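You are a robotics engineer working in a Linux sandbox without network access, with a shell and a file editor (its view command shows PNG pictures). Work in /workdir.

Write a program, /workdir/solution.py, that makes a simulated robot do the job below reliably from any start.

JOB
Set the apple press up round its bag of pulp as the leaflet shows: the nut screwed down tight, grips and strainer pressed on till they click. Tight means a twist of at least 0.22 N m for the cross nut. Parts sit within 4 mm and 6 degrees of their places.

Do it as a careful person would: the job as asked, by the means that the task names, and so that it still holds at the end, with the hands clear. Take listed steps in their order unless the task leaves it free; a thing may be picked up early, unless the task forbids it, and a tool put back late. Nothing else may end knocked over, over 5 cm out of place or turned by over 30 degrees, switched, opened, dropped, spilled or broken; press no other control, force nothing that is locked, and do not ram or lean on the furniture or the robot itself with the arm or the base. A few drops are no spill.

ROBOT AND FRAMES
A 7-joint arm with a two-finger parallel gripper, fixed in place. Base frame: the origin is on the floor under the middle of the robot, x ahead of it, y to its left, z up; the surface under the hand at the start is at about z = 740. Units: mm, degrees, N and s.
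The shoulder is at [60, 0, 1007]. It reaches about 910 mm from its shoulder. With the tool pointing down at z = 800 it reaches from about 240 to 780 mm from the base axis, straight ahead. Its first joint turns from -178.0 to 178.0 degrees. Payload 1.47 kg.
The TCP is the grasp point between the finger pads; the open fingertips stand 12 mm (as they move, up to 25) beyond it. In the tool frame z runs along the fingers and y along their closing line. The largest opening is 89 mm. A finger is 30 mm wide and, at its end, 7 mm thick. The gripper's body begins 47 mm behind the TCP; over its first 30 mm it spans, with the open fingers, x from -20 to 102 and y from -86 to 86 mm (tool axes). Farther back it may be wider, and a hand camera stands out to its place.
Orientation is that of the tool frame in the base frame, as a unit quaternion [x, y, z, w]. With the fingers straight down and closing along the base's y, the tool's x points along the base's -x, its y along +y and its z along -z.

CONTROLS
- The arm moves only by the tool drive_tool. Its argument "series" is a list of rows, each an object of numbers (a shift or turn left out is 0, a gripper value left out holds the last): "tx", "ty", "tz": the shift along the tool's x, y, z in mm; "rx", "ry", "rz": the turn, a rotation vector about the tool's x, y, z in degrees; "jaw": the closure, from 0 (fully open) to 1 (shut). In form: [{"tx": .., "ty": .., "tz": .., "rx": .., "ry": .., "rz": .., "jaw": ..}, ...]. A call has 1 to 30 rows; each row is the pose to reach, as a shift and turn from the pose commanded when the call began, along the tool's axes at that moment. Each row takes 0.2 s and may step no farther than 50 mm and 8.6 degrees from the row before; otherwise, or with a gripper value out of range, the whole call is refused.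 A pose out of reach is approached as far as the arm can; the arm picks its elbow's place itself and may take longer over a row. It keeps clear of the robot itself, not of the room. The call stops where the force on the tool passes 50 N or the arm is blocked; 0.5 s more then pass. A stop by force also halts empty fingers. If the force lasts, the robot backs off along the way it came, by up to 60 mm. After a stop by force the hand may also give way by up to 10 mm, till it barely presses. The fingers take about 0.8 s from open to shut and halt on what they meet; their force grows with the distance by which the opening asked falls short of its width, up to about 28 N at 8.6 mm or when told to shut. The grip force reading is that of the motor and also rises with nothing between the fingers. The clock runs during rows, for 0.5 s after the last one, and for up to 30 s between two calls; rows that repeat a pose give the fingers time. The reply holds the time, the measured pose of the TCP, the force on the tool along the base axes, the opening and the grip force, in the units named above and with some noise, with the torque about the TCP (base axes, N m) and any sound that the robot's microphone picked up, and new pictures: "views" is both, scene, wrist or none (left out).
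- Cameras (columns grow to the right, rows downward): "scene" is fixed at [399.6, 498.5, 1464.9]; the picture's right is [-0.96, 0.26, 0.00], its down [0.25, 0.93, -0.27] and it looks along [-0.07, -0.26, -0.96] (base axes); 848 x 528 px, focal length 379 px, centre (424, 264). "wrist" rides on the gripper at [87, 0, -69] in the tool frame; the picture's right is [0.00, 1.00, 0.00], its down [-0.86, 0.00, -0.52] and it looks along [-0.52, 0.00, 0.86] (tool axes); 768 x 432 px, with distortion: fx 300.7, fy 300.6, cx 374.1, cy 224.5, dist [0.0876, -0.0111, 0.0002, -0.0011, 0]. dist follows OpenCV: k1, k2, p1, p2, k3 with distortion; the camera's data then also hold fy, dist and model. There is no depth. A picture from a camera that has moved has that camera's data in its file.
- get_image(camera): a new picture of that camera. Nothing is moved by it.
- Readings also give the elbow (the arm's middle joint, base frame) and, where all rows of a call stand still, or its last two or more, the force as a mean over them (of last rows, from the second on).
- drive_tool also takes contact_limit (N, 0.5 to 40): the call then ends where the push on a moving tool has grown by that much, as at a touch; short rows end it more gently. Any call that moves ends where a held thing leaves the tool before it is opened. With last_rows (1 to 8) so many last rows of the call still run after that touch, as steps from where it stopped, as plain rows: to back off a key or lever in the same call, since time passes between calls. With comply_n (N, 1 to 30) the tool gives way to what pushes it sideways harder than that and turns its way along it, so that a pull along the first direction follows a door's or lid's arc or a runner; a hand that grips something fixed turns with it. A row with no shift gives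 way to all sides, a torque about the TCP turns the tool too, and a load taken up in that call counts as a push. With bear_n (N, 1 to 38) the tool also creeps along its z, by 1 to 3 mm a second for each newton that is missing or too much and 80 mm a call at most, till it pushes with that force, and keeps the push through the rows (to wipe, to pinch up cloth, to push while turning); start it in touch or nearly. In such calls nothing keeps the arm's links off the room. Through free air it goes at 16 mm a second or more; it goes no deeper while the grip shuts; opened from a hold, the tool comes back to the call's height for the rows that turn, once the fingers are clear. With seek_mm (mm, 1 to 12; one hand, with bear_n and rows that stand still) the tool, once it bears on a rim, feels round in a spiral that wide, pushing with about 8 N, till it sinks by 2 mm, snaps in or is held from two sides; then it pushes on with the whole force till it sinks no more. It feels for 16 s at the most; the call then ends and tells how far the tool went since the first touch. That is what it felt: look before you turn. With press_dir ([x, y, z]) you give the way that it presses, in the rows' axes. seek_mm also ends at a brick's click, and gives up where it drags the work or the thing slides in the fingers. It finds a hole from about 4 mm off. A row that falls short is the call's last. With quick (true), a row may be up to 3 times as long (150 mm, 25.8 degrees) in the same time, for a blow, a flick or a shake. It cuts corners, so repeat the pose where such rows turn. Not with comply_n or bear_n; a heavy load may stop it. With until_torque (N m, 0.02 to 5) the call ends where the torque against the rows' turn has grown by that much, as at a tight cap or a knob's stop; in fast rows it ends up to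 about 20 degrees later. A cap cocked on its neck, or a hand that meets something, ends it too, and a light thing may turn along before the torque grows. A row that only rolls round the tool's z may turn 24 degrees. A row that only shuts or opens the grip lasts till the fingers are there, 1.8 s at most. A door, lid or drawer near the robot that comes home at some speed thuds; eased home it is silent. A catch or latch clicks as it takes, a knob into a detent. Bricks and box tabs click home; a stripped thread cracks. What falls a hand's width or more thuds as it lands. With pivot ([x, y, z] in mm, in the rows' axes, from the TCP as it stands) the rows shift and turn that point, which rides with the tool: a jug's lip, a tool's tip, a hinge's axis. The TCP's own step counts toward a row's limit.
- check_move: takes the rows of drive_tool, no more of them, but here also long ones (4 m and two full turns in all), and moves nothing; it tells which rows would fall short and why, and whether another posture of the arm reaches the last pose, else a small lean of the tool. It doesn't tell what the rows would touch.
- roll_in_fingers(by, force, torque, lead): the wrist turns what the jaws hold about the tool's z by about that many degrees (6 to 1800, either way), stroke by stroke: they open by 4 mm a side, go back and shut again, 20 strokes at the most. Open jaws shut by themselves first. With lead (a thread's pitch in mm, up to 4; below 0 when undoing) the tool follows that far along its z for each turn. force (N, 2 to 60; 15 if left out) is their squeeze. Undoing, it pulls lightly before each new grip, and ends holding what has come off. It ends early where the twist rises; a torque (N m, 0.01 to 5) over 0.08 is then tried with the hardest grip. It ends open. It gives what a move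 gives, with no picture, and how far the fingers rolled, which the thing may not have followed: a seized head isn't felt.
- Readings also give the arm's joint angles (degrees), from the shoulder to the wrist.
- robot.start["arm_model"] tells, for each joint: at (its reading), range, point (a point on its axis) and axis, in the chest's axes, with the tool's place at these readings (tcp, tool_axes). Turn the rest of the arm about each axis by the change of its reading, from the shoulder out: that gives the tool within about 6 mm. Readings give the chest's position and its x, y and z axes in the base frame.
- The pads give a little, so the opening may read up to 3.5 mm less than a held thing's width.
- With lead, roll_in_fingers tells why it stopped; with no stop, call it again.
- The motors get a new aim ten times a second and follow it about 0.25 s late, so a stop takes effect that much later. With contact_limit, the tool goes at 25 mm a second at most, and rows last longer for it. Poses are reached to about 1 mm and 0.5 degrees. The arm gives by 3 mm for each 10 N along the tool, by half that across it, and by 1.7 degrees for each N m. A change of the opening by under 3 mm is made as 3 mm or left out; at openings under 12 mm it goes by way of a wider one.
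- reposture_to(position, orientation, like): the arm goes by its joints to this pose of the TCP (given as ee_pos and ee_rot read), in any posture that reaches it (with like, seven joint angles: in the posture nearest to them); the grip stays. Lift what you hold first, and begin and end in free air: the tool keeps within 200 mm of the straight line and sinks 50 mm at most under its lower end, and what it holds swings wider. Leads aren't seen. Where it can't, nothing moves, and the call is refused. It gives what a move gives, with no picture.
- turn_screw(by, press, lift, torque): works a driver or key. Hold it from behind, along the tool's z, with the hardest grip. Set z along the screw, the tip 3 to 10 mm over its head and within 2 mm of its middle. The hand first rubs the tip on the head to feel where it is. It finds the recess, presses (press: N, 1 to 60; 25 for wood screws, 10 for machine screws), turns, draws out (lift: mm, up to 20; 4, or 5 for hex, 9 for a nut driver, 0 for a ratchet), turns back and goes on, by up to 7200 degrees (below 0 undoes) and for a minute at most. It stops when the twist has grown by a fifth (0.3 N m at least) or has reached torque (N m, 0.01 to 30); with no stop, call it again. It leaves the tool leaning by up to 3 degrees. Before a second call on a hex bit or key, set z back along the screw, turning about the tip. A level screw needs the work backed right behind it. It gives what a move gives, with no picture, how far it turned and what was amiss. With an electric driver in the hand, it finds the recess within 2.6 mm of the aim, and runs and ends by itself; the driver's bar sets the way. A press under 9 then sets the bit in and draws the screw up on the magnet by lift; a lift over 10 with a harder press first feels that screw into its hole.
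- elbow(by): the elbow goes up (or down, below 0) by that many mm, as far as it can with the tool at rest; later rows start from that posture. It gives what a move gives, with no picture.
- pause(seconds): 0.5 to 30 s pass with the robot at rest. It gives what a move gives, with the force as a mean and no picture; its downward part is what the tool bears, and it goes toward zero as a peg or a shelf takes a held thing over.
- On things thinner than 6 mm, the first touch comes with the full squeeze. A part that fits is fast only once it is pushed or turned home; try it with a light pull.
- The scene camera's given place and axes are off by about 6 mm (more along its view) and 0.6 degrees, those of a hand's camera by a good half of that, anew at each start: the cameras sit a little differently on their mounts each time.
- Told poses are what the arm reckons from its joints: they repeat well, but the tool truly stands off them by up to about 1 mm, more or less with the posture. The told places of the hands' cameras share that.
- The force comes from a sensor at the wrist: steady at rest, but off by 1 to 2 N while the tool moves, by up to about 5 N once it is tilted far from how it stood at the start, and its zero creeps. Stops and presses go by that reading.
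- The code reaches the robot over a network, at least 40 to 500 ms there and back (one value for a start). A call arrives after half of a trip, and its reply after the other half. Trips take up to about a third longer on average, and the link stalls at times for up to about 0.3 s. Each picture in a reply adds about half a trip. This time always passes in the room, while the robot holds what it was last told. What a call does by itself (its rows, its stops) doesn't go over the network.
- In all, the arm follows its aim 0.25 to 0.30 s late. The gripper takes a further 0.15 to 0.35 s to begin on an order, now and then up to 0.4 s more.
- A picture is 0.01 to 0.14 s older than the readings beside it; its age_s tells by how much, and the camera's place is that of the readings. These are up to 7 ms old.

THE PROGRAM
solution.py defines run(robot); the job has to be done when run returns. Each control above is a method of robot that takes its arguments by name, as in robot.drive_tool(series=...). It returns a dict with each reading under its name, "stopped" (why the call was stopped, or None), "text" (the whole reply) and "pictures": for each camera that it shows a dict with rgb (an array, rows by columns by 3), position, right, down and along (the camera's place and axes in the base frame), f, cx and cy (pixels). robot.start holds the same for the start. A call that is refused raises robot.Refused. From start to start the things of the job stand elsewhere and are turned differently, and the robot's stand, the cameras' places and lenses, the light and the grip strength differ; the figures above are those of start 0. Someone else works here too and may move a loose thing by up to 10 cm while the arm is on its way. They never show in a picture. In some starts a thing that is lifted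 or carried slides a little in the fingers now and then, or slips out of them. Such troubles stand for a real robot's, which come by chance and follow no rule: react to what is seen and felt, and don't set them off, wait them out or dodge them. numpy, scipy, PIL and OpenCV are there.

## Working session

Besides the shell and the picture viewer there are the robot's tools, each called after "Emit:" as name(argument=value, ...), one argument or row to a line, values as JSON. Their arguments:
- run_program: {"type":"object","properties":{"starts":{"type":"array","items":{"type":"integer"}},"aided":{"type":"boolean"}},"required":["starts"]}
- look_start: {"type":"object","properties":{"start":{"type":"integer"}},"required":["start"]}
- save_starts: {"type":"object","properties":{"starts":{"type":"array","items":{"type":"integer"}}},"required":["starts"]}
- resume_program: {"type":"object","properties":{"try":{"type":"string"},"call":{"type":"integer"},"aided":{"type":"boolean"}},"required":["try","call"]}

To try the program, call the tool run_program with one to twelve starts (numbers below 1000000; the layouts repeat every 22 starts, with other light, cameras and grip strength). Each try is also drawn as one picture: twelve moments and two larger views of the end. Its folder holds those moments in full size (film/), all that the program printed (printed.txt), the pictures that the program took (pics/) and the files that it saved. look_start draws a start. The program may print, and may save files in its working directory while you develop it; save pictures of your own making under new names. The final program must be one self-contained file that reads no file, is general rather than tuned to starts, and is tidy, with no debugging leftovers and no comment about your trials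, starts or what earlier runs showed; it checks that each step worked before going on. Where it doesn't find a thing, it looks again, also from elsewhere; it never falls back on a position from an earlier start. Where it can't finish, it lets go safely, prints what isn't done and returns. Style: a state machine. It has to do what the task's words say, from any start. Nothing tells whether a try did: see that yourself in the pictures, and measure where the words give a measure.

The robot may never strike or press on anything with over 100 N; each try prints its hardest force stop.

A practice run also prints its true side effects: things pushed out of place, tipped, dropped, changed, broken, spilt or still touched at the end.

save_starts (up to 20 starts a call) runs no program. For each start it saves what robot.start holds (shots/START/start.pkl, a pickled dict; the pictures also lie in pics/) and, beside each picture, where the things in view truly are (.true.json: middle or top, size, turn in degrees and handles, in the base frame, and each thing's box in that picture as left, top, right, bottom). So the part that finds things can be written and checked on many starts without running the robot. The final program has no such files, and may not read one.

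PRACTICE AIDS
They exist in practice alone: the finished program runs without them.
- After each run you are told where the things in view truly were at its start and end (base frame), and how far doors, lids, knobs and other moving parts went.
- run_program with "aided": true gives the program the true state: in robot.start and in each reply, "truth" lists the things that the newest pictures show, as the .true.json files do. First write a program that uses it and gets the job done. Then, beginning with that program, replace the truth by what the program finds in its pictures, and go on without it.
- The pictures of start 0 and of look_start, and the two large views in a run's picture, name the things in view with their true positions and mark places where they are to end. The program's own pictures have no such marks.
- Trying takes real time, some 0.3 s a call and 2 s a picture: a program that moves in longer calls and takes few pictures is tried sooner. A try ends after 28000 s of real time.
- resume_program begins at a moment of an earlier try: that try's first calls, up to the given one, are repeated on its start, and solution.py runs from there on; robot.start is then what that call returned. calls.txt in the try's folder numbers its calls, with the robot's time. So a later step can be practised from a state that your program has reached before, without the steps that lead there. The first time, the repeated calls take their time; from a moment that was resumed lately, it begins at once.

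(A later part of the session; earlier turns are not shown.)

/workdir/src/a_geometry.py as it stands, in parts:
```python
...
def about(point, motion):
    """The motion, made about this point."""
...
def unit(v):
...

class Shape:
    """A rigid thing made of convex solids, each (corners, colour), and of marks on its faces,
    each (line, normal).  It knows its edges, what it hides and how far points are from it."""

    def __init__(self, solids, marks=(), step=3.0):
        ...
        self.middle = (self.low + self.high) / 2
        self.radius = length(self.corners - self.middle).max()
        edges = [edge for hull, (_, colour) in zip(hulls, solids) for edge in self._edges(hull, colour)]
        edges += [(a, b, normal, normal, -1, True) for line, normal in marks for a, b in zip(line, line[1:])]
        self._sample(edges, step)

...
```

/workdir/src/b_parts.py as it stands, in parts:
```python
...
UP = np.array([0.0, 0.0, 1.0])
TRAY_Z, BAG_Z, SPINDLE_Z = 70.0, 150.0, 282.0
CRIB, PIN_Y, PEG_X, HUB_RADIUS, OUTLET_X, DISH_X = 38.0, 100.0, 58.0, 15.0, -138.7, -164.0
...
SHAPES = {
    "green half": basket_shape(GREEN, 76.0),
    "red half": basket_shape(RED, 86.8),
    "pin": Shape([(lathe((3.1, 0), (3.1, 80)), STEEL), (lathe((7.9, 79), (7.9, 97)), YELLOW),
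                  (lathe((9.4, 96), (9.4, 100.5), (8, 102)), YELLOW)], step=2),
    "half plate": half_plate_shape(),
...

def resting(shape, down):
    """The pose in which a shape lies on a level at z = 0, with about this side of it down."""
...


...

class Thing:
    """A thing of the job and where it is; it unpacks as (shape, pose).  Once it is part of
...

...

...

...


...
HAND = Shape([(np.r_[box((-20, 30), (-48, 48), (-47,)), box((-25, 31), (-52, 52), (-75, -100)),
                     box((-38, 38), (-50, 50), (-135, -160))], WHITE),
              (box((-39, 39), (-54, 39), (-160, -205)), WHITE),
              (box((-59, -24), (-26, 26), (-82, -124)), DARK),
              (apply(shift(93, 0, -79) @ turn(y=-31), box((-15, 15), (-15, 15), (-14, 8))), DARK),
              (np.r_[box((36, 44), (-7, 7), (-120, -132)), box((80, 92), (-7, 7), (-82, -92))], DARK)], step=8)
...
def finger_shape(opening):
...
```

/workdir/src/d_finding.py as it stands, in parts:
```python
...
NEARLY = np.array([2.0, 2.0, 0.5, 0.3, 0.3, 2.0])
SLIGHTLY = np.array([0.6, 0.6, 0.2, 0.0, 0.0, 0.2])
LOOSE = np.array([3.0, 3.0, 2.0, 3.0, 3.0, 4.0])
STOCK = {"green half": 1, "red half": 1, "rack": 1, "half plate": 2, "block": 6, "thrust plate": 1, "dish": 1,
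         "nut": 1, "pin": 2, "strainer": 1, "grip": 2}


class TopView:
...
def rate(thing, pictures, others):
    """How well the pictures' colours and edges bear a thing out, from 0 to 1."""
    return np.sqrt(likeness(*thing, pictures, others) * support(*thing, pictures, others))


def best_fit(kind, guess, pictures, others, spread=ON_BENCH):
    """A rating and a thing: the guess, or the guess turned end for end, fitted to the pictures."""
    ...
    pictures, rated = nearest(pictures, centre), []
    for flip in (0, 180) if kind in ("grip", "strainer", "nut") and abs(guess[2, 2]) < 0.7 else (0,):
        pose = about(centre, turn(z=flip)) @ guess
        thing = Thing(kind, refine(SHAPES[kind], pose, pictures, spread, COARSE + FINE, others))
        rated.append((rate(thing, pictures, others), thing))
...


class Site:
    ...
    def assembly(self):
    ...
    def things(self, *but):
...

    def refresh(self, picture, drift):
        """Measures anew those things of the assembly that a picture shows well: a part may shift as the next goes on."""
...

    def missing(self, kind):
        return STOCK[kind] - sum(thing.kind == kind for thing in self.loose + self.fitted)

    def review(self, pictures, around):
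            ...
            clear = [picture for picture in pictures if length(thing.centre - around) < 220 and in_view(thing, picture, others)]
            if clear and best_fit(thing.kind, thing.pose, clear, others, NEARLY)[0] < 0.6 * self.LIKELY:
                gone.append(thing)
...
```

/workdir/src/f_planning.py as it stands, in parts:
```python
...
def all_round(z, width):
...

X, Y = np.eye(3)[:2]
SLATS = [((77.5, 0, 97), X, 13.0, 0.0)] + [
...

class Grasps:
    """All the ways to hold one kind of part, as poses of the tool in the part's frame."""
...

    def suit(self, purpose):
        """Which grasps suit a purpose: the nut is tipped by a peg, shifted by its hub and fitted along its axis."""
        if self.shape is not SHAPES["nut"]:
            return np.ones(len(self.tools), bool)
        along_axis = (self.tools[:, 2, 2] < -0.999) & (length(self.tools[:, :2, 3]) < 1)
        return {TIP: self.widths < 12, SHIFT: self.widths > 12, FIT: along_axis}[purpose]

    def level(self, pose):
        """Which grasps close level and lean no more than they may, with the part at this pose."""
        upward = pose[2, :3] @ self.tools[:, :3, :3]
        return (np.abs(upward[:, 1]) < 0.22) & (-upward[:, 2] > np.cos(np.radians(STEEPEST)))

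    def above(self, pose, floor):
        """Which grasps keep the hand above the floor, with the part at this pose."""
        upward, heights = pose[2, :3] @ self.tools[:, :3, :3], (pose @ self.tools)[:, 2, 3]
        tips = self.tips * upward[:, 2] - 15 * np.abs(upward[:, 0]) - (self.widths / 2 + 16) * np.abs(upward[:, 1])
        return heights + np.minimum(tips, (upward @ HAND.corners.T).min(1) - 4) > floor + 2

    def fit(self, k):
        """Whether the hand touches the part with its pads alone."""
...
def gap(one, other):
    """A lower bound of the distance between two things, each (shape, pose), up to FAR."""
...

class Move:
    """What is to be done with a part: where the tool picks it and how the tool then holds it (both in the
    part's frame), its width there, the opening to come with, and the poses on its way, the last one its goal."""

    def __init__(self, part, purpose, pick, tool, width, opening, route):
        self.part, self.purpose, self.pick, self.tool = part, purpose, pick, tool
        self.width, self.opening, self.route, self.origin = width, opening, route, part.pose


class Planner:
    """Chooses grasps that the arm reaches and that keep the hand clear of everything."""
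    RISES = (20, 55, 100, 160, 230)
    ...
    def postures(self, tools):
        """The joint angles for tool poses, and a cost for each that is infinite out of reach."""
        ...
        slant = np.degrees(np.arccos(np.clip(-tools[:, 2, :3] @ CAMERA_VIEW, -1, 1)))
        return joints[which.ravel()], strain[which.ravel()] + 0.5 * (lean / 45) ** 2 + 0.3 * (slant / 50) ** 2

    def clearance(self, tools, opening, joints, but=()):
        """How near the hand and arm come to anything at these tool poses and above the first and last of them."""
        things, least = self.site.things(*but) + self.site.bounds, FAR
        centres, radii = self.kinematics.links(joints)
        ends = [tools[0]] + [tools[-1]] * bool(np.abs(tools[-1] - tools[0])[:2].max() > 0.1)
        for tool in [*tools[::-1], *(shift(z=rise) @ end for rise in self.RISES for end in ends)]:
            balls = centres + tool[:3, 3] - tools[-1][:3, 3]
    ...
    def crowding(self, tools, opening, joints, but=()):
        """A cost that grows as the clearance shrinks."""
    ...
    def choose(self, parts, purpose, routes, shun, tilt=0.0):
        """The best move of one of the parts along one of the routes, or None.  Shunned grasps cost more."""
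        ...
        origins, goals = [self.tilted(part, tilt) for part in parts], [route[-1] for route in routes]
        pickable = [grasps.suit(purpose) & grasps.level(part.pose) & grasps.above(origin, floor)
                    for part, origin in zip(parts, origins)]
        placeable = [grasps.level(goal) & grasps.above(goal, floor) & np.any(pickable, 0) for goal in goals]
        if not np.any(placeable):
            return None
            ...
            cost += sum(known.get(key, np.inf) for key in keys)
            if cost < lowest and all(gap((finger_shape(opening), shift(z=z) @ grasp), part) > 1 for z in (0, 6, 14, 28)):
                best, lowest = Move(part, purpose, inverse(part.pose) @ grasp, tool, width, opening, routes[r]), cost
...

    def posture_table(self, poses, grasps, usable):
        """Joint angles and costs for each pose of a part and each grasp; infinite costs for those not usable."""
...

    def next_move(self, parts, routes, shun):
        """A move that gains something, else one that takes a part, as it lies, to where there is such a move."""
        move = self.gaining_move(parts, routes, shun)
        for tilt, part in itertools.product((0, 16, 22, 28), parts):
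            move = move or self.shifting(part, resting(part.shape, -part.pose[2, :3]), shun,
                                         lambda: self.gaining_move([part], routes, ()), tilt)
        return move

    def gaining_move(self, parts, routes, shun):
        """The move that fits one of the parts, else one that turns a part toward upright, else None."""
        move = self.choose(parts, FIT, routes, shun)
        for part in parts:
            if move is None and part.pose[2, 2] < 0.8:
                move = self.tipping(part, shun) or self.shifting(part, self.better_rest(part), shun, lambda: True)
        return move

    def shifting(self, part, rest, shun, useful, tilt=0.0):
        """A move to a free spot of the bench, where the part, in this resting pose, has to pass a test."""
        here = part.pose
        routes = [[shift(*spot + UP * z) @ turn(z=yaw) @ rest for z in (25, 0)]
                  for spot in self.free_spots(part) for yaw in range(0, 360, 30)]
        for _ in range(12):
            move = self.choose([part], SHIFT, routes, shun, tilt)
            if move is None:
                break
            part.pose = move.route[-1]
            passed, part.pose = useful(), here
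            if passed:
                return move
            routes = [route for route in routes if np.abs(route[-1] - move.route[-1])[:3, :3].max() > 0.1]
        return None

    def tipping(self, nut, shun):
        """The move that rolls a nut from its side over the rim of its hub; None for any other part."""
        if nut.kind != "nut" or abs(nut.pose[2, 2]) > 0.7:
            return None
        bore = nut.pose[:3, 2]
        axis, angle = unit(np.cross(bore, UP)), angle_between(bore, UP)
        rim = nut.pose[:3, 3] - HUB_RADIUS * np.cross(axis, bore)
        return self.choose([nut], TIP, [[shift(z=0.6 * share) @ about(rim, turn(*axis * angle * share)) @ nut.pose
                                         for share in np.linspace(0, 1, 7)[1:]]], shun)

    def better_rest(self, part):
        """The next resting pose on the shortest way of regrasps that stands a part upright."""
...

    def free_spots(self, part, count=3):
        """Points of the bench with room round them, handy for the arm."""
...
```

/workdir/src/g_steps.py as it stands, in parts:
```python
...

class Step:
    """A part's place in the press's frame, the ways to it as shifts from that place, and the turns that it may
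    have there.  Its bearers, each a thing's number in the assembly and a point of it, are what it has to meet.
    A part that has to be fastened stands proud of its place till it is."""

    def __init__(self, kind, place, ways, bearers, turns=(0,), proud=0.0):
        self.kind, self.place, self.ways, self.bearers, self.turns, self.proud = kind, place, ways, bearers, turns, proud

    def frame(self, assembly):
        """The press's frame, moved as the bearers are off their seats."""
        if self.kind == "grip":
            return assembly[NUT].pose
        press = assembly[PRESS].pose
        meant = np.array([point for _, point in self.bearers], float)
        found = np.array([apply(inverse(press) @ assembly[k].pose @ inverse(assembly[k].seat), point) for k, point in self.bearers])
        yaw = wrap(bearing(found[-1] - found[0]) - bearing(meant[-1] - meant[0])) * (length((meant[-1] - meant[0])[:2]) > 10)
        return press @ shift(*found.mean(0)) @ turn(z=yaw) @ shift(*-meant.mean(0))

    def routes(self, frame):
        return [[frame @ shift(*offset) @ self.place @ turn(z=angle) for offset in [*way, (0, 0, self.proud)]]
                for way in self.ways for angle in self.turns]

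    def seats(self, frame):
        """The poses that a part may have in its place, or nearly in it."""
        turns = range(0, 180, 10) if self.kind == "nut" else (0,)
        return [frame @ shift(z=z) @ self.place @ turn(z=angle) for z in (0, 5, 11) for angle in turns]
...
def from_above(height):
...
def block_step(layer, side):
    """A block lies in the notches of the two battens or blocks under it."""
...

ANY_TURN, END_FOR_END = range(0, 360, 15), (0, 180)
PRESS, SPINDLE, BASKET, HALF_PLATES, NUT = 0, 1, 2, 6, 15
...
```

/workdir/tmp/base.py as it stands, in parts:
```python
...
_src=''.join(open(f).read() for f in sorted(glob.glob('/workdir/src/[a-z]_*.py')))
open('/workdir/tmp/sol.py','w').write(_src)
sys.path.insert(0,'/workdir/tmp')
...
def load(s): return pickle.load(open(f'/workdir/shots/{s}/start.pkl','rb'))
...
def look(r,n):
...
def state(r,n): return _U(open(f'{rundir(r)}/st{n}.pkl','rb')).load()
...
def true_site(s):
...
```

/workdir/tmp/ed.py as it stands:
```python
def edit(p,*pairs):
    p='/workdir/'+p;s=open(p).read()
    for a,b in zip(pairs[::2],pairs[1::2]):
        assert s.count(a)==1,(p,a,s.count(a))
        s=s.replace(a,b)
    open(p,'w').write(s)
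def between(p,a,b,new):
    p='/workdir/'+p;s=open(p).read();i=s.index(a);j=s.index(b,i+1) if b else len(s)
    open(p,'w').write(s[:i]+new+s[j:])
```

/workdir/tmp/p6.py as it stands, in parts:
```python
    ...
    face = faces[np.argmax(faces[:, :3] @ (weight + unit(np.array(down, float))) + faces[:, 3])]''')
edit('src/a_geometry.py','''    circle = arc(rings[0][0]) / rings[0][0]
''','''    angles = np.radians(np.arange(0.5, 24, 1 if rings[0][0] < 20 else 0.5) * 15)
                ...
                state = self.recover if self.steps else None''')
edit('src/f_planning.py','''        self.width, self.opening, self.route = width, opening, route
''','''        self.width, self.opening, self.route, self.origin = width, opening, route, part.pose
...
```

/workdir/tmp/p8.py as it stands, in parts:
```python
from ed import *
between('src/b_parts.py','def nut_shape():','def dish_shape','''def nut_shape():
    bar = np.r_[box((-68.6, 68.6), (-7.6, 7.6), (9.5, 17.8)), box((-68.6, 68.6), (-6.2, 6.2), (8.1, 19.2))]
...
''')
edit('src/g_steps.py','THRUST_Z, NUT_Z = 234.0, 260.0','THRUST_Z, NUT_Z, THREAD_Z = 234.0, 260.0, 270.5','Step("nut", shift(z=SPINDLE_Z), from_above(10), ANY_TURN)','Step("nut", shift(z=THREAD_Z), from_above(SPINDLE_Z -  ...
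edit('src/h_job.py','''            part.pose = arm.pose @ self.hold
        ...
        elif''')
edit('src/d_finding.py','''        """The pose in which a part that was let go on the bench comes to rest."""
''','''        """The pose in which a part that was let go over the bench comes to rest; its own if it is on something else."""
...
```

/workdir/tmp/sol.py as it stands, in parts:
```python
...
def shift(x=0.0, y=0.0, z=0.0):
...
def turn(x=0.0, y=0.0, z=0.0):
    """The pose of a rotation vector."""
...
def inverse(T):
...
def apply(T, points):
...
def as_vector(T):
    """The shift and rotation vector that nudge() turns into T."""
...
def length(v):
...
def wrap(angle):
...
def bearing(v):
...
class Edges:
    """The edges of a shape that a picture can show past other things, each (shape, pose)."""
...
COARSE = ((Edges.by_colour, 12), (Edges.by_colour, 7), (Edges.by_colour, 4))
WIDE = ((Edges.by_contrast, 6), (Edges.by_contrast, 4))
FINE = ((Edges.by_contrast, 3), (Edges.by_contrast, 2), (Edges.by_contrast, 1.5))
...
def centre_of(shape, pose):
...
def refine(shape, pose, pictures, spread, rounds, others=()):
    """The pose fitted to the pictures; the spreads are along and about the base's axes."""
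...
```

```bash
cd /workdir; : > dev/x.py; cat > tmp/e1.py <<'EOF'
from ed import *
between('src/g_steps.py','class Step:','    def routes(','''class Step:
    """A part's place in the press's frame, the ways to it as shifts from that place, and the turns that it may
    have there.  Its bearers, each a thing's number in the assembly and a point of it, are what it has to meet;
    its gate, given likewise, is what it has to get past on the way.  A part that has to be fastened stands
    proud of its place till it is."""

    def __init__(self, kind, place, ways, bearers, turns=(0,), proud=0.0, gate=()):
        self.kind, self.place, self.ways, self.turns, self.proud = kind, place, ways, turns, proud
        self.bearers, self.gate = bearers, gate

    def frame(self, assembly, bearers=()):
        """The press's frame, moved as the bearers are off their seats."""
        if self.kind == "grip":
            return assembly[NUT].pose
        press, bearers = assembly[PRESS].pose, bearers or self.bearers
        meant = np.array([point for _, point in bearers], float)
        found = np.array([apply(inverse(press) @ assembly[k].pose @ inverse(assembly[k].seat), point) for k, point in bearers])
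        yaw = wrap(bearing(found[-1] - found[0]) - bearing(meant[-1] - meant[0])) * (length((meant[-1] - meant[0])[:2]) > 10)
        return press @ shift(*found.mean(0)) @ turn(z=yaw) @ shift(*-meant.mean(0))

    def concerned(self, assembly):
        """The things of the assembly that the part has to meet or get past."""
        return [assembly[k] for k in sorted({k for k, _ in [*self.bearers, *self.gate]})]

''')
between('src/g_steps.py','ANY_TURN, END_FOR_END =',None,'''def half_plate_step(side):
    """A half plate goes down between spindle and basket; the second one lies true to the first."""
    spindle, second = (SPINDLE, BAG_Z * UP), side < 0
    bearers = [(HALF_PLATES, (0, -CRIB, BAG_Z)), spindle, (HALF_PLATES, (0, CRIB, BAG_Z))] if second else [spindle]
    return Step("half plate", shift(z=BAG_Z) @ turn(z=90 - 90 * side), [[(10 * side, 0, 33), (0, 0, 33)]], bearers,
                gate=[spindle, (BASKET + second, BAG_Z * UP)])


ANY_TURN, END_FOR_END = range(0, 360, 15), (0, 180)
PRESS, SPINDLE, BASKET, HALF_PLATES, NUT = 0, 1, 2, 6, 15
THRUST_Z, NUT_Z = 234.0, 260.0
BY_TRAY, BY_SPINDLE = [(PRESS, TRAY_Z * UP)], [(SPINDLE, SPINDLE_Z * UP)]
LEAFLET = [
    *[Step(kind, shift(z=TRAY_Z) @ turn(z=90 - 90 * side), [[(6 * side, 0, 92), (6 * side, 0, 3.5), (0, 0, 3.5)]], BY_TRAY)
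      for kind, side in (("green half", 1), ("red half", -1))],
    *[Step("pin", shift(0, PIN_Y * side, 77.5), from_above(89),
           [(k, (0, PIN_Y * side, BAG_Z)) for k in (PRESS, BASKET, BASKET + 1)], ANY_TURN) for side in (1, -1)],
    *[half_plate_step(side) for side in (1, -1)],
    *[block_step(layer, side) for layer in range(3) for side in (1, -1)],
    Step("thrust plate", shift(z=THRUST_Z), from_above(SPINDLE_Z - THRUST_Z + 10), BY_SPINDLE, ANY_TURN),
    Step("nut", shift(z=NUT_Z), from_above(SPINDLE_Z - NUT_Z + 10), BY_SPINDLE, ANY_TURN, 11.5),
    *[Step("grip", shift(PEG_X * side, 0, 19.2), from_above(30), [(NUT, None)], ANY_TURN, 1.3) for side in (1, -1)],
    Step("dish", shift(DISH_X), [[(x, y, 9), (0, 0, 9)] for x, y in ((-58, 0), (-14, 62), (-14, -62))], BY_TRAY, END_FOR_END),
    Step("strainer", shift(OUTLET_X, 0, 58), from_above(26), BY_TRAY, ANY_TURN, 1.0),
]
''')
between('src/d_finding.py','    def refresh(','    def missing(','''    def refresh(self, things, picture, drift):
        """Measures anew those of these things that a picture shows well: a part may shift as the next goes on."""
        for thing in things:
            others, before = [(shape, drift @ pose) for shape, pose in self.things(thing)], drift @ thing.pose
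            pose = refine(thing.shape, before, [picture], SLIGHTLY, WIDE[1:] + FINE, others)
            least = max(0.4, support(thing.shape, before, [picture], others) - 0.02)
            if len(Edges(picture, thing.shape, pose, others).points) > 30 and support(thing.shape, pose, [picture], others) > least:
                thing.pose = inverse(drift) @ pose

''')
edit('src/d_finding.py','SLIGHTLY = np.array([0.6, 0.6, 0.2, 0.0, 0.0, 0.2])','SLIGHTLY = np.array([1.5, 1.5, 0.0, 0.0, 0.0, 0.7])',
'''    """How well the pictures' colours and edges bear a thing out, from 0 to 1."""
    return np.sqrt(likeness(*thing, pictures, others) * support(*thing, pictures, others))''',
'''    """How well the pictures' colours and edges bear a thing out, from 0 to 1.  In shade the edges alone may do."""
    edges = support(*thing, pictures, others)
    return max(np.sqrt(likeness(*thing, pictures, others) * edges), edges - 0.2)''',
'''            if clear and best_fit(''','''            if clear and thing.kind != "rack" and best_fit(''')
EOF
cd tmp; python3 e1.py; cd ..; ./lg 018_start0 487 503 400; ./lg 018_start7 870 905 500;  ./lg 018_start5 106 125 500
```

```text
plan #487: | plan nut tip it upright 4.08 [42.9 481.0 753.4] [-58.0 3.1 32.4] [0.77 -0.64]
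approach #487: | look 491 | seen 0.00 [3.4 -6.7 0.1]
search #491: | look 495 | look 499 | look 503 | searched []
plan #503: | plan nut tip it upright 4.07 [42.3 480.9 753.8] [-58.0 3.1 32.4] [0.77 -0.64]
approach #503: | look 507 | seen 0.23 [-1.3 2.3 -0.0]

lower #870: | lowered 0 46.30 True [0.4 -0.2 -1.7] [0.06 -0.07] | look 873 | hold 0.79 1 [0.4 0.0 0.0 -0.1 -5.2 -0.0] | press [-0.3 1.6 -0.7 -0.0 0.1 0.1] | look 877 | hold 0.80 1 [0.04 -0.02 -0.02 -0.03 -0.30 -0.01] | press [0.0 1.6 -0.6 -0.0 0.1 0.1] | lowered 1 46.76 True [0.2 -0.3 -1.8] [-0.15 -0.17] | STOP drive_tool: stopped in row 2: it sank and bears again, or is held from two sides | sought 0.26 [0.80 -0.20 -0.80] [-1.5 -2.6]
inspect #884: | look 885 | press [-0.1 1.6 -0.5 0.1 0.0 0.2] | placed 0.57 [-1.2 -0.0 0.0 -3.0 -0.6 179.9]
plan #885: | TROUBLE no grasp fits
search #887: | look 891 | look 894 | look 897 | look 900 | REFUSED reposture_to it found no way there; nothing moved | drive_tool.out of reach, approached as far as the arm can: row 10 (row 10: the arm would meet the robot's body; short by 17.0 mm and 2.0 degrees) | REFUSED reposture_to it found no way there; nothing moved | drive_tool.out of reach, approached as far as the arm can: row 2 (row 2: the arm would meet the robot's body; short by 6.0 mm and 0.0 degrees) | look 906 | searched []

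plan #106: | plan pin fit it 1.23 [498.1 433.6 793.7] [5.7 5.7 88.0] [-0.00 -1.00]
approach #106: | look 110 | seen 0.68 [-0.8 -1.3 -0.0]
search #110: | look 114 | look 118 | drive_tool.stops so far: 1, the hardest at 50 N | STOP drive_tool: stopped in row 8: the force on the tool passed its limit at 50 N (the readings are from after the stop) | TROUBLE the arm was stopped on its way
recover #121: | pause.stops so far: 1, the hardest at 50 N | drive_tool.stops so far: 1, the hardest at 50 N
search #123: | searched [('rack', 1)]
plan #123: | plan pin fit it 1.23 [497.3 432.3 793.7] [5.7 5.7 88.0] [-0.00 -1.00]
approach #123: | drive_tool.stops so far: 1, the hardest at 50 N | reposture_to.stops so far: 1, the hardest at 50 N | drive_tool.stops so far: 1, the hardest at 50 N | look 127 | seen 0.55 [-0.01 -0.49 -0.01]
```

```bash
cd /workdir/tmp; python3 v.py 018_start0 491:200,150,584,400,2 507:200,150,584,400,2; cat > t1.py <<'EOF'
from base import *
for n in (491,507,523,539):
    d=look('018_start0',n);site=d['site'];pic=d['pic'];p=d['move'].part;o=site.things(p)
    for name,rounds in(('coarse',COARSE+FINE),('wide',WIDE+FINE)):
        T=refine(p.shape,p.pose,[pic],ON_BENCH,rounds,o)
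        print(n,name,round(likeness(p.shape,T,[pic],o),2),round(support(p.shape,T,[pic],o),2),centre_of(p.shape,T)-p.centre)
EOF
python3 t1.py
```

```text
491 coarse 0.27 0.17 [-3.09  1.32 -0.14]
491 wide 0.23 0.48 [-0.32 -1.14  0.56]
507 coarse 0.27 0.2 [-1.28  2.26 -0.  ]
507 wide 0.23 0.6 [ 0.31 -0.32  0.47]
523 coarse 0.25 0.24 [-1.35  1.44 -0.06]
523 wide 0.23 0.56 [ 0.46 -0.88  0.59]
539 coarse 0.28 0.23 [0.4  2.15 0.01]
539 wide 0.23 0.5 [ 0.82 -0.75  0.61]
```

View /workdir/tmp/a.png

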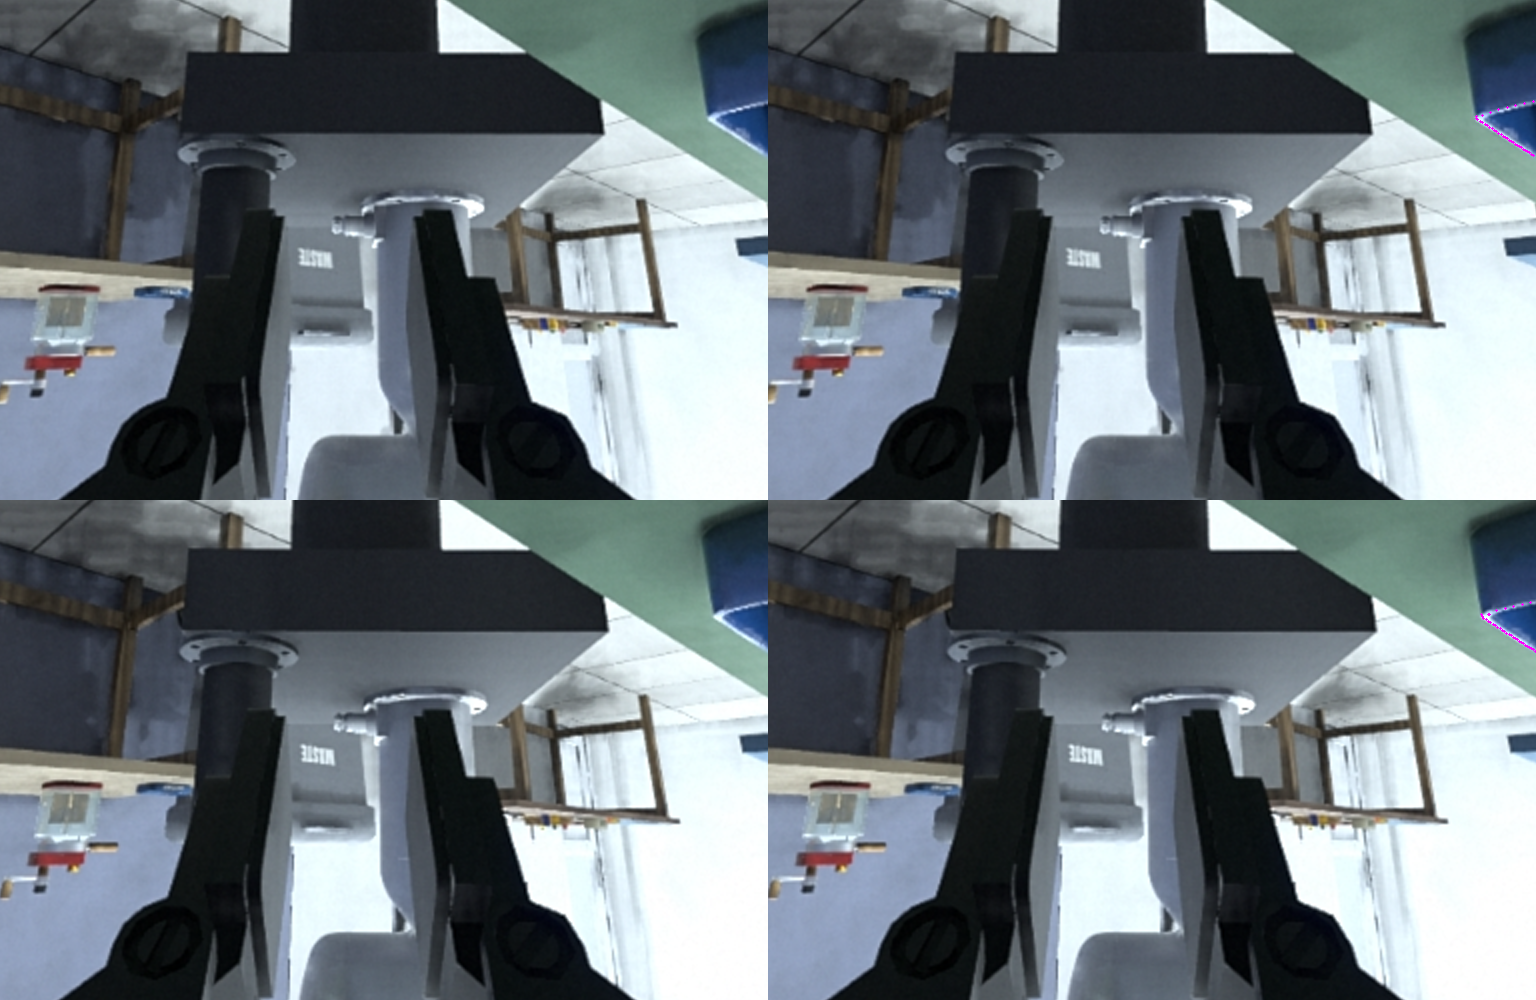

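```bash
cd /workdir/tmp; python3 v.py 018_start0 507
```

```text
(no output)
```

View /workdir/tmp/a.png

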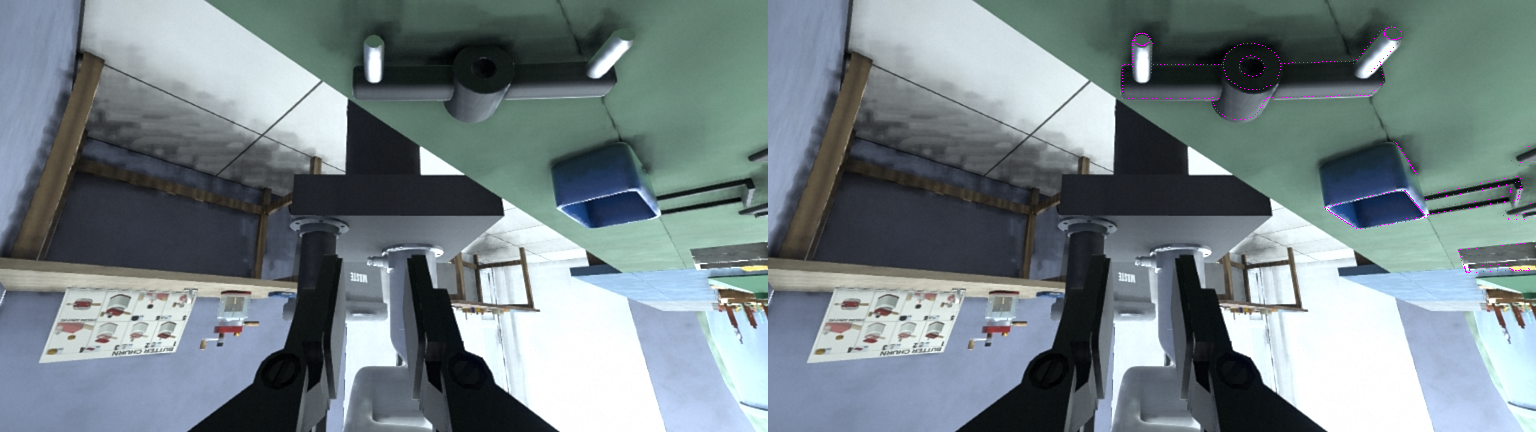

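```bash
cd /workdir; cat tmp/tp.py; cat > tmp/e2.py <<'EOF'
from ed import *
between('src/b_parts.py','def resting(shape, down):','class Thing:','''def grounded(shape, down):
    """The pose in which a shape touches a level at z = 0 with this direction of it down."""
    pose = np.eye(4)
    pose[:3, :3] = Rotation.align_vectors([-UP], [down])[0].as_matrix()
    return shift(*-apply(pose, shape.middle)[:2], -apply(pose, shape.corners)[:, 2].min()) @ pose


def resting(shape, down):
    """The pose into which a shape rolls on a level at z = 0, if it is let go with this direction down."""
    down, hull = unit(np.array(down, float)), shape.hull
    for _ in range(250):
        lever = shape.corners[(shape.corners @ down).argmax()] - shape.balance
        down = unit(down - 0.01 * unit(lever - (lever @ down) * down))
    return grounded(shape, hull[(hull[:, :3] @ down).argmax(), :3])


# The sides on which a part may lie, the likely ones first.
BASKET_SIDES = [-UP, (1, 0, 0), (-1, 0, 0), UP]
SIDES = {"green half": BASKET_SIDES, "red half": BASKET_SIDES, "half plate": [-UP, UP, (-1, 0, 0.1)],
         "block": [-UP, (1, 0, 0), (0, 1, 0)], "thrust plate": [-UP, UP], "nut": [-UP, (0, 1, 0), UP],
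         "grip": [-UP, (1, 0, 0), UP], "dish": [-UP, (1, 0, 0), (0, 1, 0), UP], "pin": [(1, 0, 0)], "strainer": [(1, 0, 0), UP]}
USUAL_SIDES = {"nut": 2, "grip": 2, "pin": 0, "strainer": 0}
RESTS = {kind: [resting(SHAPES[kind], side) for side in sides] for kind, sides in SIDES.items()}
RESTS.update({kind: [np.eye(4)] for kind in ("rack", "press")})


''')
edit('src/a_geometry.py','''        self.radius = length(self.corners - self.middle).max()
''','''        self.radius = length(self.corners - self.middle).max()
        self.hull = ConvexHull(self.corners).equations
        self.balance = np.average([corners.mean(0) for corners, _ in self.solids], 0, [hull.volume for hull in hulls])
''')
edit('src/d_finding.py','''    """How well the pictures' colours and edges bear a thing out, from 0 to 1.  In shade the edges alone may do."""
    edges = support(*thing, pictures, others)
    return max(np.sqrt(likeness(*thing, pictures, others) * edges), edges - 0.2)''',
'''    """How well the pictures' colours and edges bear a thing out, from 0 to 1."""
    edges = support(*thing, pictures, others)
    return max(np.sqrt(likeness(*thing, pictures, others) * edges), 0.9 * edges if thing.kind in SHINY else edges - 0.2)''',
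'''    for flip in (0, 180) if kind in ("grip", "strainer", "nut") and abs(guess[2, 2]) < 0.7 else (0,):
        pose = about(centre, turn(z=flip)) @ guess
        thing = Thing(kind, refine(SHAPES[kind], pose, pictures, spread, COARSE + FINE, others))''',
'''    flips = (0, 180) if kind in ("grip", "strainer", "nut") and abs(guess[2, 2]) < 0.7 else (0,)
    for flip, first in itertools.product(flips, (COARSE, WIDE) if kind in SHINY else (COARSE,)):
        pose = about(centre, turn(z=flip)) @ guess
        thing = Thing(kind, refine(SHAPES[kind], pose, pictures, spread, first + FINE, others))''',
'''         "nut": 1, "pin": 2, "strainer": 1, "grip": 2}
''','''         "nut": 1, "pin": 2, "strainer": 1, "grip": 2}
SHINY = ("nut", "strainer")  # These take on the colours round them.
''')
EOF
cd tmp; python3 e2.py; python3 -c "
from base import *
for k,rs in RESTS.items(): print(k,SHAPES[k].balance,[(-r[2,:3]).round(2).tolist() for r in rs])
"
```

```text
from base import *
rng=np.random.default_rng(0)
for s in map(int,sys.argv[3:]):
    site,K=true_site(s);pl=Planner(site,K);out=f'== {s} '
    while site.missing('grip'):
        t=Thing('grip',site.press.pose@shift(rng.uniform(-270,100),rng.uniform(-500,560))@turn(z=rng.uniform(0,360))@RESTS['grip'][0])
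        if length((t.centre-K.shoulder)[:2])<830 and all(gap(t,o)>15 for o in site.things()) and length((t.centre-site.press.centre)[:2])>190: site.loose.append(t)
    if site.missing('nut'): site.loose.append(Thing('nut',site.press.pose@shift(-200,300)))
    for i,st in enumerate(LEAFLET[:int(sys.argv[2])]):
        t0=time.time();frame=site.press.pose if st.kind!='grip' else site.fitted[-1 if site.fitted[-1].kind=='nut' else -2].pose
        if i<int(sys.argv[1]):
            p=[p for p in site.loose if p.kind==st.kind][0];p.pose=frame@st.place;site.loose.remove(p);site.fitted.append(p);continue
        out+='|'+st.kind[:2]
        for hop in range(4):
            parts=[p for p in site.loose if p.kind==st.kind]
            m=pl.next_move(parts,st.routes(frame),[])
            if m is None:
                out+=' NONE'+str([(apply(inverse(site.press.pose),p.centre)[:2].round().tolist(),round(length((p.centre-K.shoulder)[:2])),round(wrap(bearing(p.pose[:3,2 if p.kind=='grip' else 0])-bearing(p.centre-K.shoulder)))) for p in parts]);break
            a,b=m.part.pose@m.tool,m.route[-1]@m.tool;qa,qb=K.solve([a,b])[0]
            f=lambda T:np.copysign(np.degrees(np.arccos(min(1,-T[2,2]))),T[2,0])
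            out+=f' {m.purpose[0]}{m.cost:.0f}'+(f'({f(a):.0f},{f(b):.0f})' if abs(f(a))>25 and i<13 else '')
            m.part.pose=m.route[-1]
            if m.purpose==FIT:
                if st.kind=='nut': m.part.pose=m.part.pose@shift(z=-24)
                site.loose.remove(m.part);site.fitted.append(m.part);break
        if time.time()-t0>15: out+=f' t{time.time()-t0:.0f}'
    print(out,flush=True)
green half [51.99 -0.   53.03] [[-0.0, -0.0, -1.0], [1.0, -0.05, 0.0], [-0.99, -0.0, -0.16], [0.0, -0.0, 1.0]]
red half [51.99 -0.   53.44] [[-0.0, -0.0, -1.0], [1.0, -0.05, 0.0], [-0.99, -0.0, -0.14], [0.0, -0.0, 1.0]]
half plate [40.35  0.   14.01] [[-0.0, -0.0, -1.0], [0.0, -0.0, 1.0], [-1.0, 0.0, 0.0]]
block [-0.  0. 12.] [[-0.0, -0.0, -1.0], [1.0, -0.0, -0.0], [-0.0, 1.0, -0.0]]
thrust plate [-0.88  0.    6.44] [[-0.0, -0.0, -1.0], [0.0, -0.0, 1.0]]
nut [ 0.    0.   14.36] [[-0.0, -0.0, -1.0], [-0.0, 1.0, -0.0], [0.0, -0.0, 1.0]]
grip [-0.    0.   30.25] [[-0.0, -0.0, -1.0], [1.0, -0.0, -0.0], [0.0, -0.0, 1.0]]
dish [ 0.   -0.   18.21] [[-0.0, -0.0, -1.0], [1.0, -0.0, -0.0], [-0.0, 1.0, -0.0], [0.0, -0.0, 1.0]]
pin [ 0.    0.   75.09] [[1.0, -0.0, -0.06]]
strainer [-0.    0.   27.55] [[1.0, -0.0, -0.0], [0.0, -0.0, 1.0]]
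rack [ 0.   0.  21.5] [[-0.0, -0.0, -1.0]]
press [-2.58  0.   99.29] [[-0.0, -0.0, -1.0]]
```

```bash
cd /workdir; cat > tmp/e3.py <<'EOF'
from ed import *
edit('src/a_geometry.py','[corners.mean(0) for corners, _ in self.solids], 0,','[centroid(hull) for hull in hulls], 0,',
'''class Shape:
''','''def centroid(hull):
    inside = hull.points.mean(0)
    cones = hull.points[hull.simplices] - inside
    return inside + np.average(cones.sum(1) / 4, 0, np.abs(np.linalg.det(cones)))


class Shape:
''')
between('src/f_planning.py','X, Y = np.eye(3)[:2]','class Grasps:','''def slat(k, z, cost):
    return apply(turn(z=16.3 * k), (79.6, 0, z)), turn(z=16.3 * k)[:3, 0], 8.8, cost


X, Y = np.eye(3)[:2]
SLATS = [((77.5, 0, 97), X, 13.0, 0.0), *[slat(k, 97, 0.5 * abs(k)) for k in (-5, -3, -2, 2, 3, 5)],
         *[slat(k, 8, 2.0) for k in (-5, -2, 2, 5)]]
# Where the pads may take a part: a point, the closing line, the width there and a cost.
HANDLES = {
    "green half": SLATS, "red half": SLATS,
    "pin": all_round(96, 18.8) + all_round(99, 18.8),
    "half plate": [((CRIB, y, 27), X, 22.0, abs(y) / 50) for y in range(-24, 25, 8)] + [((37.6, 0, 7), X, 73.5, 3.0)],
    "block": [((x, 0, 16), Y, 22.0, abs(x) / 25) for x in range(-40, 41, 10)]
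    + [((x, 0, 12), axis, width, 3.0) for x in (-53, -20, 0, 20, 53) for axis, width in ((Y, 22.0), (UP, 24.0))],
    "thrust plate": all_round(20, 33.6),
    "nut": [((0, 0, 16), Y, 30.0, 0.0), ((0, 0, 8), Y, 30.0, 1.0), ((0, 0, 12), UP, 24.0, 0.0)]
    + [((x, 0, z), X, 9.6, 0.0) for x in (-PEG_X, PEG_X) for z in (32, 35)],
    "grip": all_round(27, 24.0) + [((0, 0, 22), UP, 44.0, 1.0)],
    "dish": [((x, 0, 35), X, 3.0, 0.3) for x in (-48.5, 48.5)]
    + [((x, y, 35), Y, 3.0, 0.5) for x in (-24, 24) for y in (-26.5, 26.5)]
    + [((x, 0, z), Y, 56.0, 2.0 * (z < 20)) for x in (-28, 28) for z in (10, 34)] + [((x, 0, 22), UP, 44.0, 2.0) for x in (-40, 40)],
    "strainer": all_round(31, 27.6) + all_round(35, 27.6),
}
BITES = {4: 0.6, 8: 0.15, 12: 0.0}
SIDEWAYS = {-11: 0.8, -8: 0.3, 0: 0.0, 8: 0.3, 11: 0.8}
STEEPEST, TIGHTEST, FAR, BACK = 72.0, 1.0, 16.0, 36.0
FIT, SHIFT, TIP, TOPPLE = "fit it", "shift it on the bench", "tip it upright", "let it topple"


''')
between('src/f_planning.py','    def suit(','    def fit(self, k)','''    def suit(self, purpose):
        """Which grasps suit a purpose: the nut is tipped by a peg, fitted along its axis and else taken by its hub."""
        if self.shape is not SHAPES["nut"]:
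            return np.ones(len(self.tools), bool)
        along_axis = (self.tools[:, 2, 2] < -0.999) & (length(self.tools[:, :2, 3]) < 1)
        return {TIP: self.widths < 12, FIT: along_axis}.get(purpose, self.widths > 12)

    def above(self, pose, floor):
        """Which grasps lean no more than they may and keep the hand above the floor, with the part at this pose."""
        upward, heights = pose[2, :3] @ self.tools[:, :3, :3], self.tools[:, :3, 3] @ pose[2, :3] + pose[2, 3]
        tips = self.tips * upward[:, 2] - 15 * np.abs(upward[:, 0]) - (self.widths / 2 + 16) * np.abs(upward[:, 1])
        usable = (heights + tips > floor + 2) & (-upward[:, 2] > np.cos(np.radians(STEEPEST)))
        usable[usable] = heights[usable] + (upward[usable] @ HAND.corners.T).min(1) > floor + 6
        return usable

''')
between('src/f_planning.py','class Move:','class Planner:','''class Move:
    """What is to be done with a part: where the tool picks it and how the tool then holds it (both in the
    part's frame), its width there, the opening to come with, how far it comes in along the fingers,
    and the poses on the part's way, the last one its goal."""

    def __init__(self, part, purpose, pick, tool, width, opening, back, route):
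        self.part, self.purpose, self.pick, self.tool, self.width = part, purpose, pick, tool, width
        self.opening, self.back, self.route, self.origin = opening, back, route, part.pose


''')
edit('src/f_planning.py','''strain[which.ravel()] + 0.5 * (lean / 45) ** 2 + 0.3 * (slant / 50) ** 2
''','''strain[which.ravel()] + 0.5 * (lean / 45) ** 2 + 0.3 * (slant / 50) ** 2 + np.abs(tools[:, 2, 1])
''',
'''        things, least = self.site.things(*but) + self.site.bounds, FAR
        centres, radii = self.kinematics.links(joints)
''','''        centres, radii = self.kinematics.links(joints)
        things, least = self.site.things(*but) + self.site.bounds, min(FAR, (centres[:, 2] - radii).min() - self.site.bench_z)
''')
between('src/f_planning.py','        pickable = [grasps.suit','        if not np.any(placeable):','''        pickable = [grasps.suit(purpose) & grasps.above(origin, floor) for origin in origins]
        placeable = [grasps.above(goal, floor) & np.any(pickable, 0) for goal in goals]
''')
between('src/f_planning.py','            if cost < lowest and all(gap(','    def posture_table','''            back = self.way_in(part, grasp, opening, pick_joints[p, k]) if cost < lowest else None
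            if back is not None:
                best, lowest = Move(part, purpose, inverse(part.pose) @ grasp, tool, width, opening, back, routes[r]), cost
                best.cost = cost
        return best

    def way_in(self, part, grasp, opening, joints):
        """0 if the fingers can come straight down to a grasp, BACK if they can come in lengthwise, else None."""
        def misses_part(tools):
            return all(gap((finger_shape(opening), tool), part) > 1 for tool in tools)
        if misses_part(shift(z=z) @ grasp for z in (0, 6, 14, 28, 50, 80)):
            return 0.0
        tools = [grasp @ shift(z=-BACK * share) for share in (1, 0.6, 0.3, 0)]
        if misses_part(tools) and self.clearance(tools, opening, joints, [part]) > TIGHTEST:
            return BACK if self.clearance(tools[:1], opening, joints) > TIGHTEST else None
        return None

    def best_route(self, part, hold, width, routes):
        """The best of the routes for a part that sits so in the fingers, or None if none is open."""
        ways = [np.array(route) @ inverse(hold) for route in routes]
        joints, costs = self.postures(np.array([tools[-1] for tools in ways]))
        best, lowest = None, np.inf
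        for k in np.argsort(costs)[:40]:
            low = min(apply(ways[k][-1], shape.corners)[:, 2].min() for shape in (HAND, finger_shape(width + 8)))
            if costs[k] < lowest and low > self.site.bench_z + 1:
                cost = costs[k] + self.crowding(ways[k], width + 8, joints[k], [part])
                best, lowest = (routes[k], cost) if cost < lowest else (best, lowest)
        return best

''')
between('src/f_planning.py','    def next_move(','    def tipping(','''    def next_move(self, parts, routes, shun):
        """A move that gains something; else one that lays a part where there is such a move; else one that lets it topple."""
        move, rests = self.gaining_move(parts, routes, shun), RESTS[parts[0].kind]
        for tilt, part in itertools.product((0, 16, 22, 28), parts):
            for rest in [resting(part.shape, -part.pose[2, :3]), *rests[:2] * (tilt == 0)]:
                move = move or self.shifting(part, [rest], shun, lambda: self.gaining_move([part], routes, ()), tilt)
        for rest, angle, part in itertools.product(rests[:2], (20, 35, 50, 62), parts):
            if move is None and np.abs(rest[2, :3] - part.pose[2, :3]).max() > 0.3:
                move = self.choose([part], TOPPLE, self.to_free_spots(part, self.toppling(part.shape, rest, angle)), shun)
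        return move

    def gaining_move(self, parts, routes, shun):
        """The move that fits one of the parts, else one that stands a part upright, else None."""
        move, upright = self.choose(parts, FIT, routes, shun), RESTS[parts[0].kind][0]
        for part in parts:
            if move is None and part.pose[2, 2] < 0.8 < upright[2, 2]:
                move = self.tipping(part, shun) or self.shifting(part, [upright], shun, lambda: True)
        return move

    @staticmethod
    def toppling(shape, rest, angle):
        """The poses that lean by an angle from a resting pose, and from which a shape surely falls back into it."""
        def down(lean, way):
            return -(turn(*turn(z=way)[:3, 0] * lean) @ rest)[2, :3]
        return [grounded(shape, down(angle, way)) for way in range(0, 360, 90)
                if resting(shape, down(angle + 10, way))[2, :3] @ rest[2, :3] > 0.9]

    def to_free_spots(self, part, poses):
        """Routes that set a part down in one of these poses, turned any way, where the bench is free."""
        return [[shift(*spot + UP * z) @ turn(z=yaw) @ pose for z in (25, 0)]
                for spot in self.free_spots(part) for pose in poses for yaw in range(0, 360, 30)]

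    def shifting(self, part, poses, shun, useful, tilt=0.0):
        """A move to a free spot of the bench, where the part, in one of these poses, has to pass a test."""
        here, routes = part.pose, self.to_free_spots(part, poses)
        for _ in range(12):
            move = self.choose([part], SHIFT, routes, shun, tilt)
            if move is None:
                break
            part.pose = move.route[-1]
            passed, part.pose = useful(), here
            if passed:
                return move
            routes = [route for route in routes if np.abs(route[-1] - move.route[-1])[:3, :3].max() > 0.1]
        return None

''')
between('src/f_planning.py','    def better_rest(','    def free_spots(','')
edit('src/f_planning.py','        if not np.any(placeable):','        if not np.any(placeable):')
EOF
cd tmp; python3 e3.py; sed -i 's/frame=site.press.pose if st.kind.*$/frame=st.frame(site.assembly)/; s/p.pose=frame@st.place;/p.pose=frame@st.place;p.seat=st.place;/; s/site.loose.remove(m.part);site.fitted.append(m.part);break/m.part.seat=st.seat_of(m.part,frame);site.loose.remove(m.part);site.fitted.append(m.part);break/; s/if st.kind==.nut.: m.part.pose=m.part.pose@shift(z=-24)/m.part.pose=m.part.pose@shift(z=-st.proud)/' tp.py; export OMP_NUM_THREADS=1; (time python3 tp.py 0 18 0 7) 2>&1 & (time python3 tp.py 0 18 3 5) 2>&1; wait
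```

```text
Traceback (most recent call last):
  File "/workdir/tmp/tp.py", line 1, in <module>
    from base import *
  File "/workdir/tmp/base.py", line 50, in <module>
    np.set_printoptions(suppress=True,precision=2,linewidth=160)
    ^^
NameError: name 'np' is not defined

real	0m0.044s
user	0m0.030s
sys	0m0.011s
== 3 |gr f3|re f1|pi f1|pi f2|ha f3(30,30)|ha f3|bl f5|bl f4|bl f3(30,30)|bl f3|bl f4|bl f4|th f1|nu f0|gr f0|gr f0|di f2|st f2
== 5 |gr f2|re f1|pi f1|pi f1|ha f3(30,30)|ha f3|bl f3|bl f3|bl f4|bl f5(40,40)|bl f3|bl f4|th f1|nu s1 t3 f0|gr f0|gr f1|di f4|st f2

real	0m47.253s
user	0m46.364s
sys	0m0.514s
```

```bash
cd /workdir/tmp; python3 - <<'EOF'
from ed import *
edit('tmp/base.py',"open('/workdir/tmp/sol.py','w').write(_src)","with open(f'/workdir/tmp/sol{os.getpid()}.tmp','w') as _f: _f.write(_src)\nos.replace(f'/workdir/tmp/sol{os.getpid()}.tmp','/workdir/tmp/sol.py')")
EOF
export OMP_NUM_THREADS=1; (python3 tp.py 0 18 0 7 1 2) 2>&1 & (python3 tp.py 0 18 9 10 11 13) 2>&1; wait; cat > t2.py <<'EOF'
from base import *
s=state('018_start7',885)['d'];site=s['site'];K=Kinematics(load(7));pl=Planner(site,K)
for t in site.assembly: t.seat=np.eye(4)
st=LEAFLET[13];parts=[p for p in site.loose if p.kind=='nut'];print(parts[0].centre,parts[0].pose[:3,:3],length((parts[0].centre-K.shoulder)[:2]))
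t0=time.time();m=pl.next_move(parts,st.routes(st.frame(site.assembly)),[]);print(time.time()-t0)
if m: print(m.purpose,m.cost,m.tool,m.pick,m.back)
EOF
python3 t2.py
```

```text
== 9 |gr f1|re f1|pi f1|pi f1|ha f3|ha f3|bl f3|bl f3|bl f3(30,30)|bl f4|bl f3|bl f5|th f1|nu s1 t4 f1|gr f0|gr f1|di f6|st f3
== 0 |gr f1|re f1|pi f1|pi f1|ha f3(30,30)|ha f3|bl f3|bl f3|bl f3|bl f4|bl f3|bl f3|th f1|nu s2 t5 f1|gr f0|gr f0|di f2|st f2
Traceback (most recent call last):
  File "/workdir/tmp/tp.py", line 10, in <module>
    t0=time.time();frame=st.frame(site.assembly)
                         ~~~~~~~~^^^^^^^^^^^^^^^
  File "/workdir/tmp/sol.py", line 1393, in frame
    return assembly[NUT].pose
           ~~~~~~~~^^^^^
IndexError: list index out of range
== 10 |gr f1|re f1|pi f1|pi f2|ha f3(30,30)|ha f3|bl f3|bl f3|bl f3(30,30)|bl f3|bl f4|bl f4|th f1|nu s1 t4 f1|gr f0|gr f0|di f2|st f2
== 11 |gr f1|re f1|pi f1|pi f1|ha f3|ha f3|bl f3|bl f3|bl f3(30,30)|bl f4|bl f3|bl f7|th f1|nu t4 f1|gr f0|gr f1|di f7|st f3
== 13 |gr f1|re f1|pi f1|pi f1|ha f3(30,30)|ha f3(30,30)|bl f3|bl f3|bl f3(30,30)|bl f3(30,30)|bl f4|bl f4|th f1|nu s0 t3 f0|gr f0|gr f1|di f2|st f2Traceback (most recent call last):
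  File "/workdir/tmp/t2.py", line 4, in <module>
    st=LEAFLET[13];parts=[p for p in site.loose if p.kind=='nut'];print(parts[0].centre,parts[0].pose[:3,:3],length((parts[0].centre-K.shoulder)[:2]))
                                                                        ~~~~~^^^
IndexError: list index out of range
```

```bash
cd /workdir/tmp; cat > t2.py <<'EOF'
from base import *
site,K=true_site(7);pl=Planner(site,K)
for st in LEAFLET[:13]:
    p=[p for p in site.loose if p.kind==st.kind][0];p.pose=site.press.pose@st.place;p.seat=st.place;site.loose.remove(p);site.fitted.append(p)
st=LEAFLET[13];parts=[p for p in site.loose if p.kind=='nut'];n=parts[0];print(n.centre,n.pose[:3,:3],length((n.centre-K.shoulder)[:2]),K.shoulder,apply(inverse(site.press.pose),n.centre),site.low,site.high,as_vector(site.press.pose))
g=pl.grasps_of('nut')
for tilt in (0,16,22,28):
  o=pl.tilted(n,tilt)
  for purpose in (TIP,SHIFT):
    ok=g.suit(purpose)&g.above(o,740);ks=np.flatnonzero(ok);j,c=pl.postures(o@g.tools[ks]);fin=np.isfinite(c)
    print(tilt,purpose,ok.sum(),fin.sum(),sum(g.fit(k) for k in ks[fin]),[round(pl.clearance([o@g.tools[k]],g.widths[k]+14,jj,[n]),1) for k,jj in list(zip(ks[fin],j[fin]))[:10]])
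print([(t.kind,apply(inverse(site.press.pose),t.centre).round()) for t in site.loose])
EOF
python3 t2.py
```

```text
[220. 813. 755.] [[-0.96 -0.    0.29]
 [ 0.29 -0.    0.96]
 [ 0.    1.    0.  ]] 828.6256827687638 [  59.9    -0.01 1006.9 ] [145.47 421.56  15.  ] [-295. -598.] [401. 593.] [415.23 412.05 740.     0.     0.    45.  ]
0 tip it upright 720 83 30 [14.5, 14.5, 14.5, 14.5, 14.5, 14.5, 14.5, 14.5, np.float64(7.0), np.float64(7.0)]
0 shift it on the bench 180 0 0 []
16 tip it upright 1203 205 80 [14.5, 14.5, 14.5, 14.5, 14.5, 14.5, 14.5, 14.5, 14.5, 14.5]
16 shift it on the bench 66 0 0 []
22 tip it upright 1302 250 93 [14.5, 14.5, 14.5, 14.5, 14.5, 14.5, 14.5, 14.5, 14.5, 14.5]
22 shift it on the bench 40 0 0 []
28 tip it upright 1344 272 108 [14.5, 14.5, 14.5, 14.5, 14.5, 14.5, 14.5, 14.5, 14.5, 14.5]
28 shift it on the bench 4 4 4 [np.float32(13.5), np.float32(13.5), 14.5, np.float32(14.5)]
[('dish', array([-210.,  175.,   22.])), ('nut', array([145., 422.,  15.])), ('strainer', array([-90., 435.,  51.])), ('rack', array([-35., 435.,  22.]))]
```

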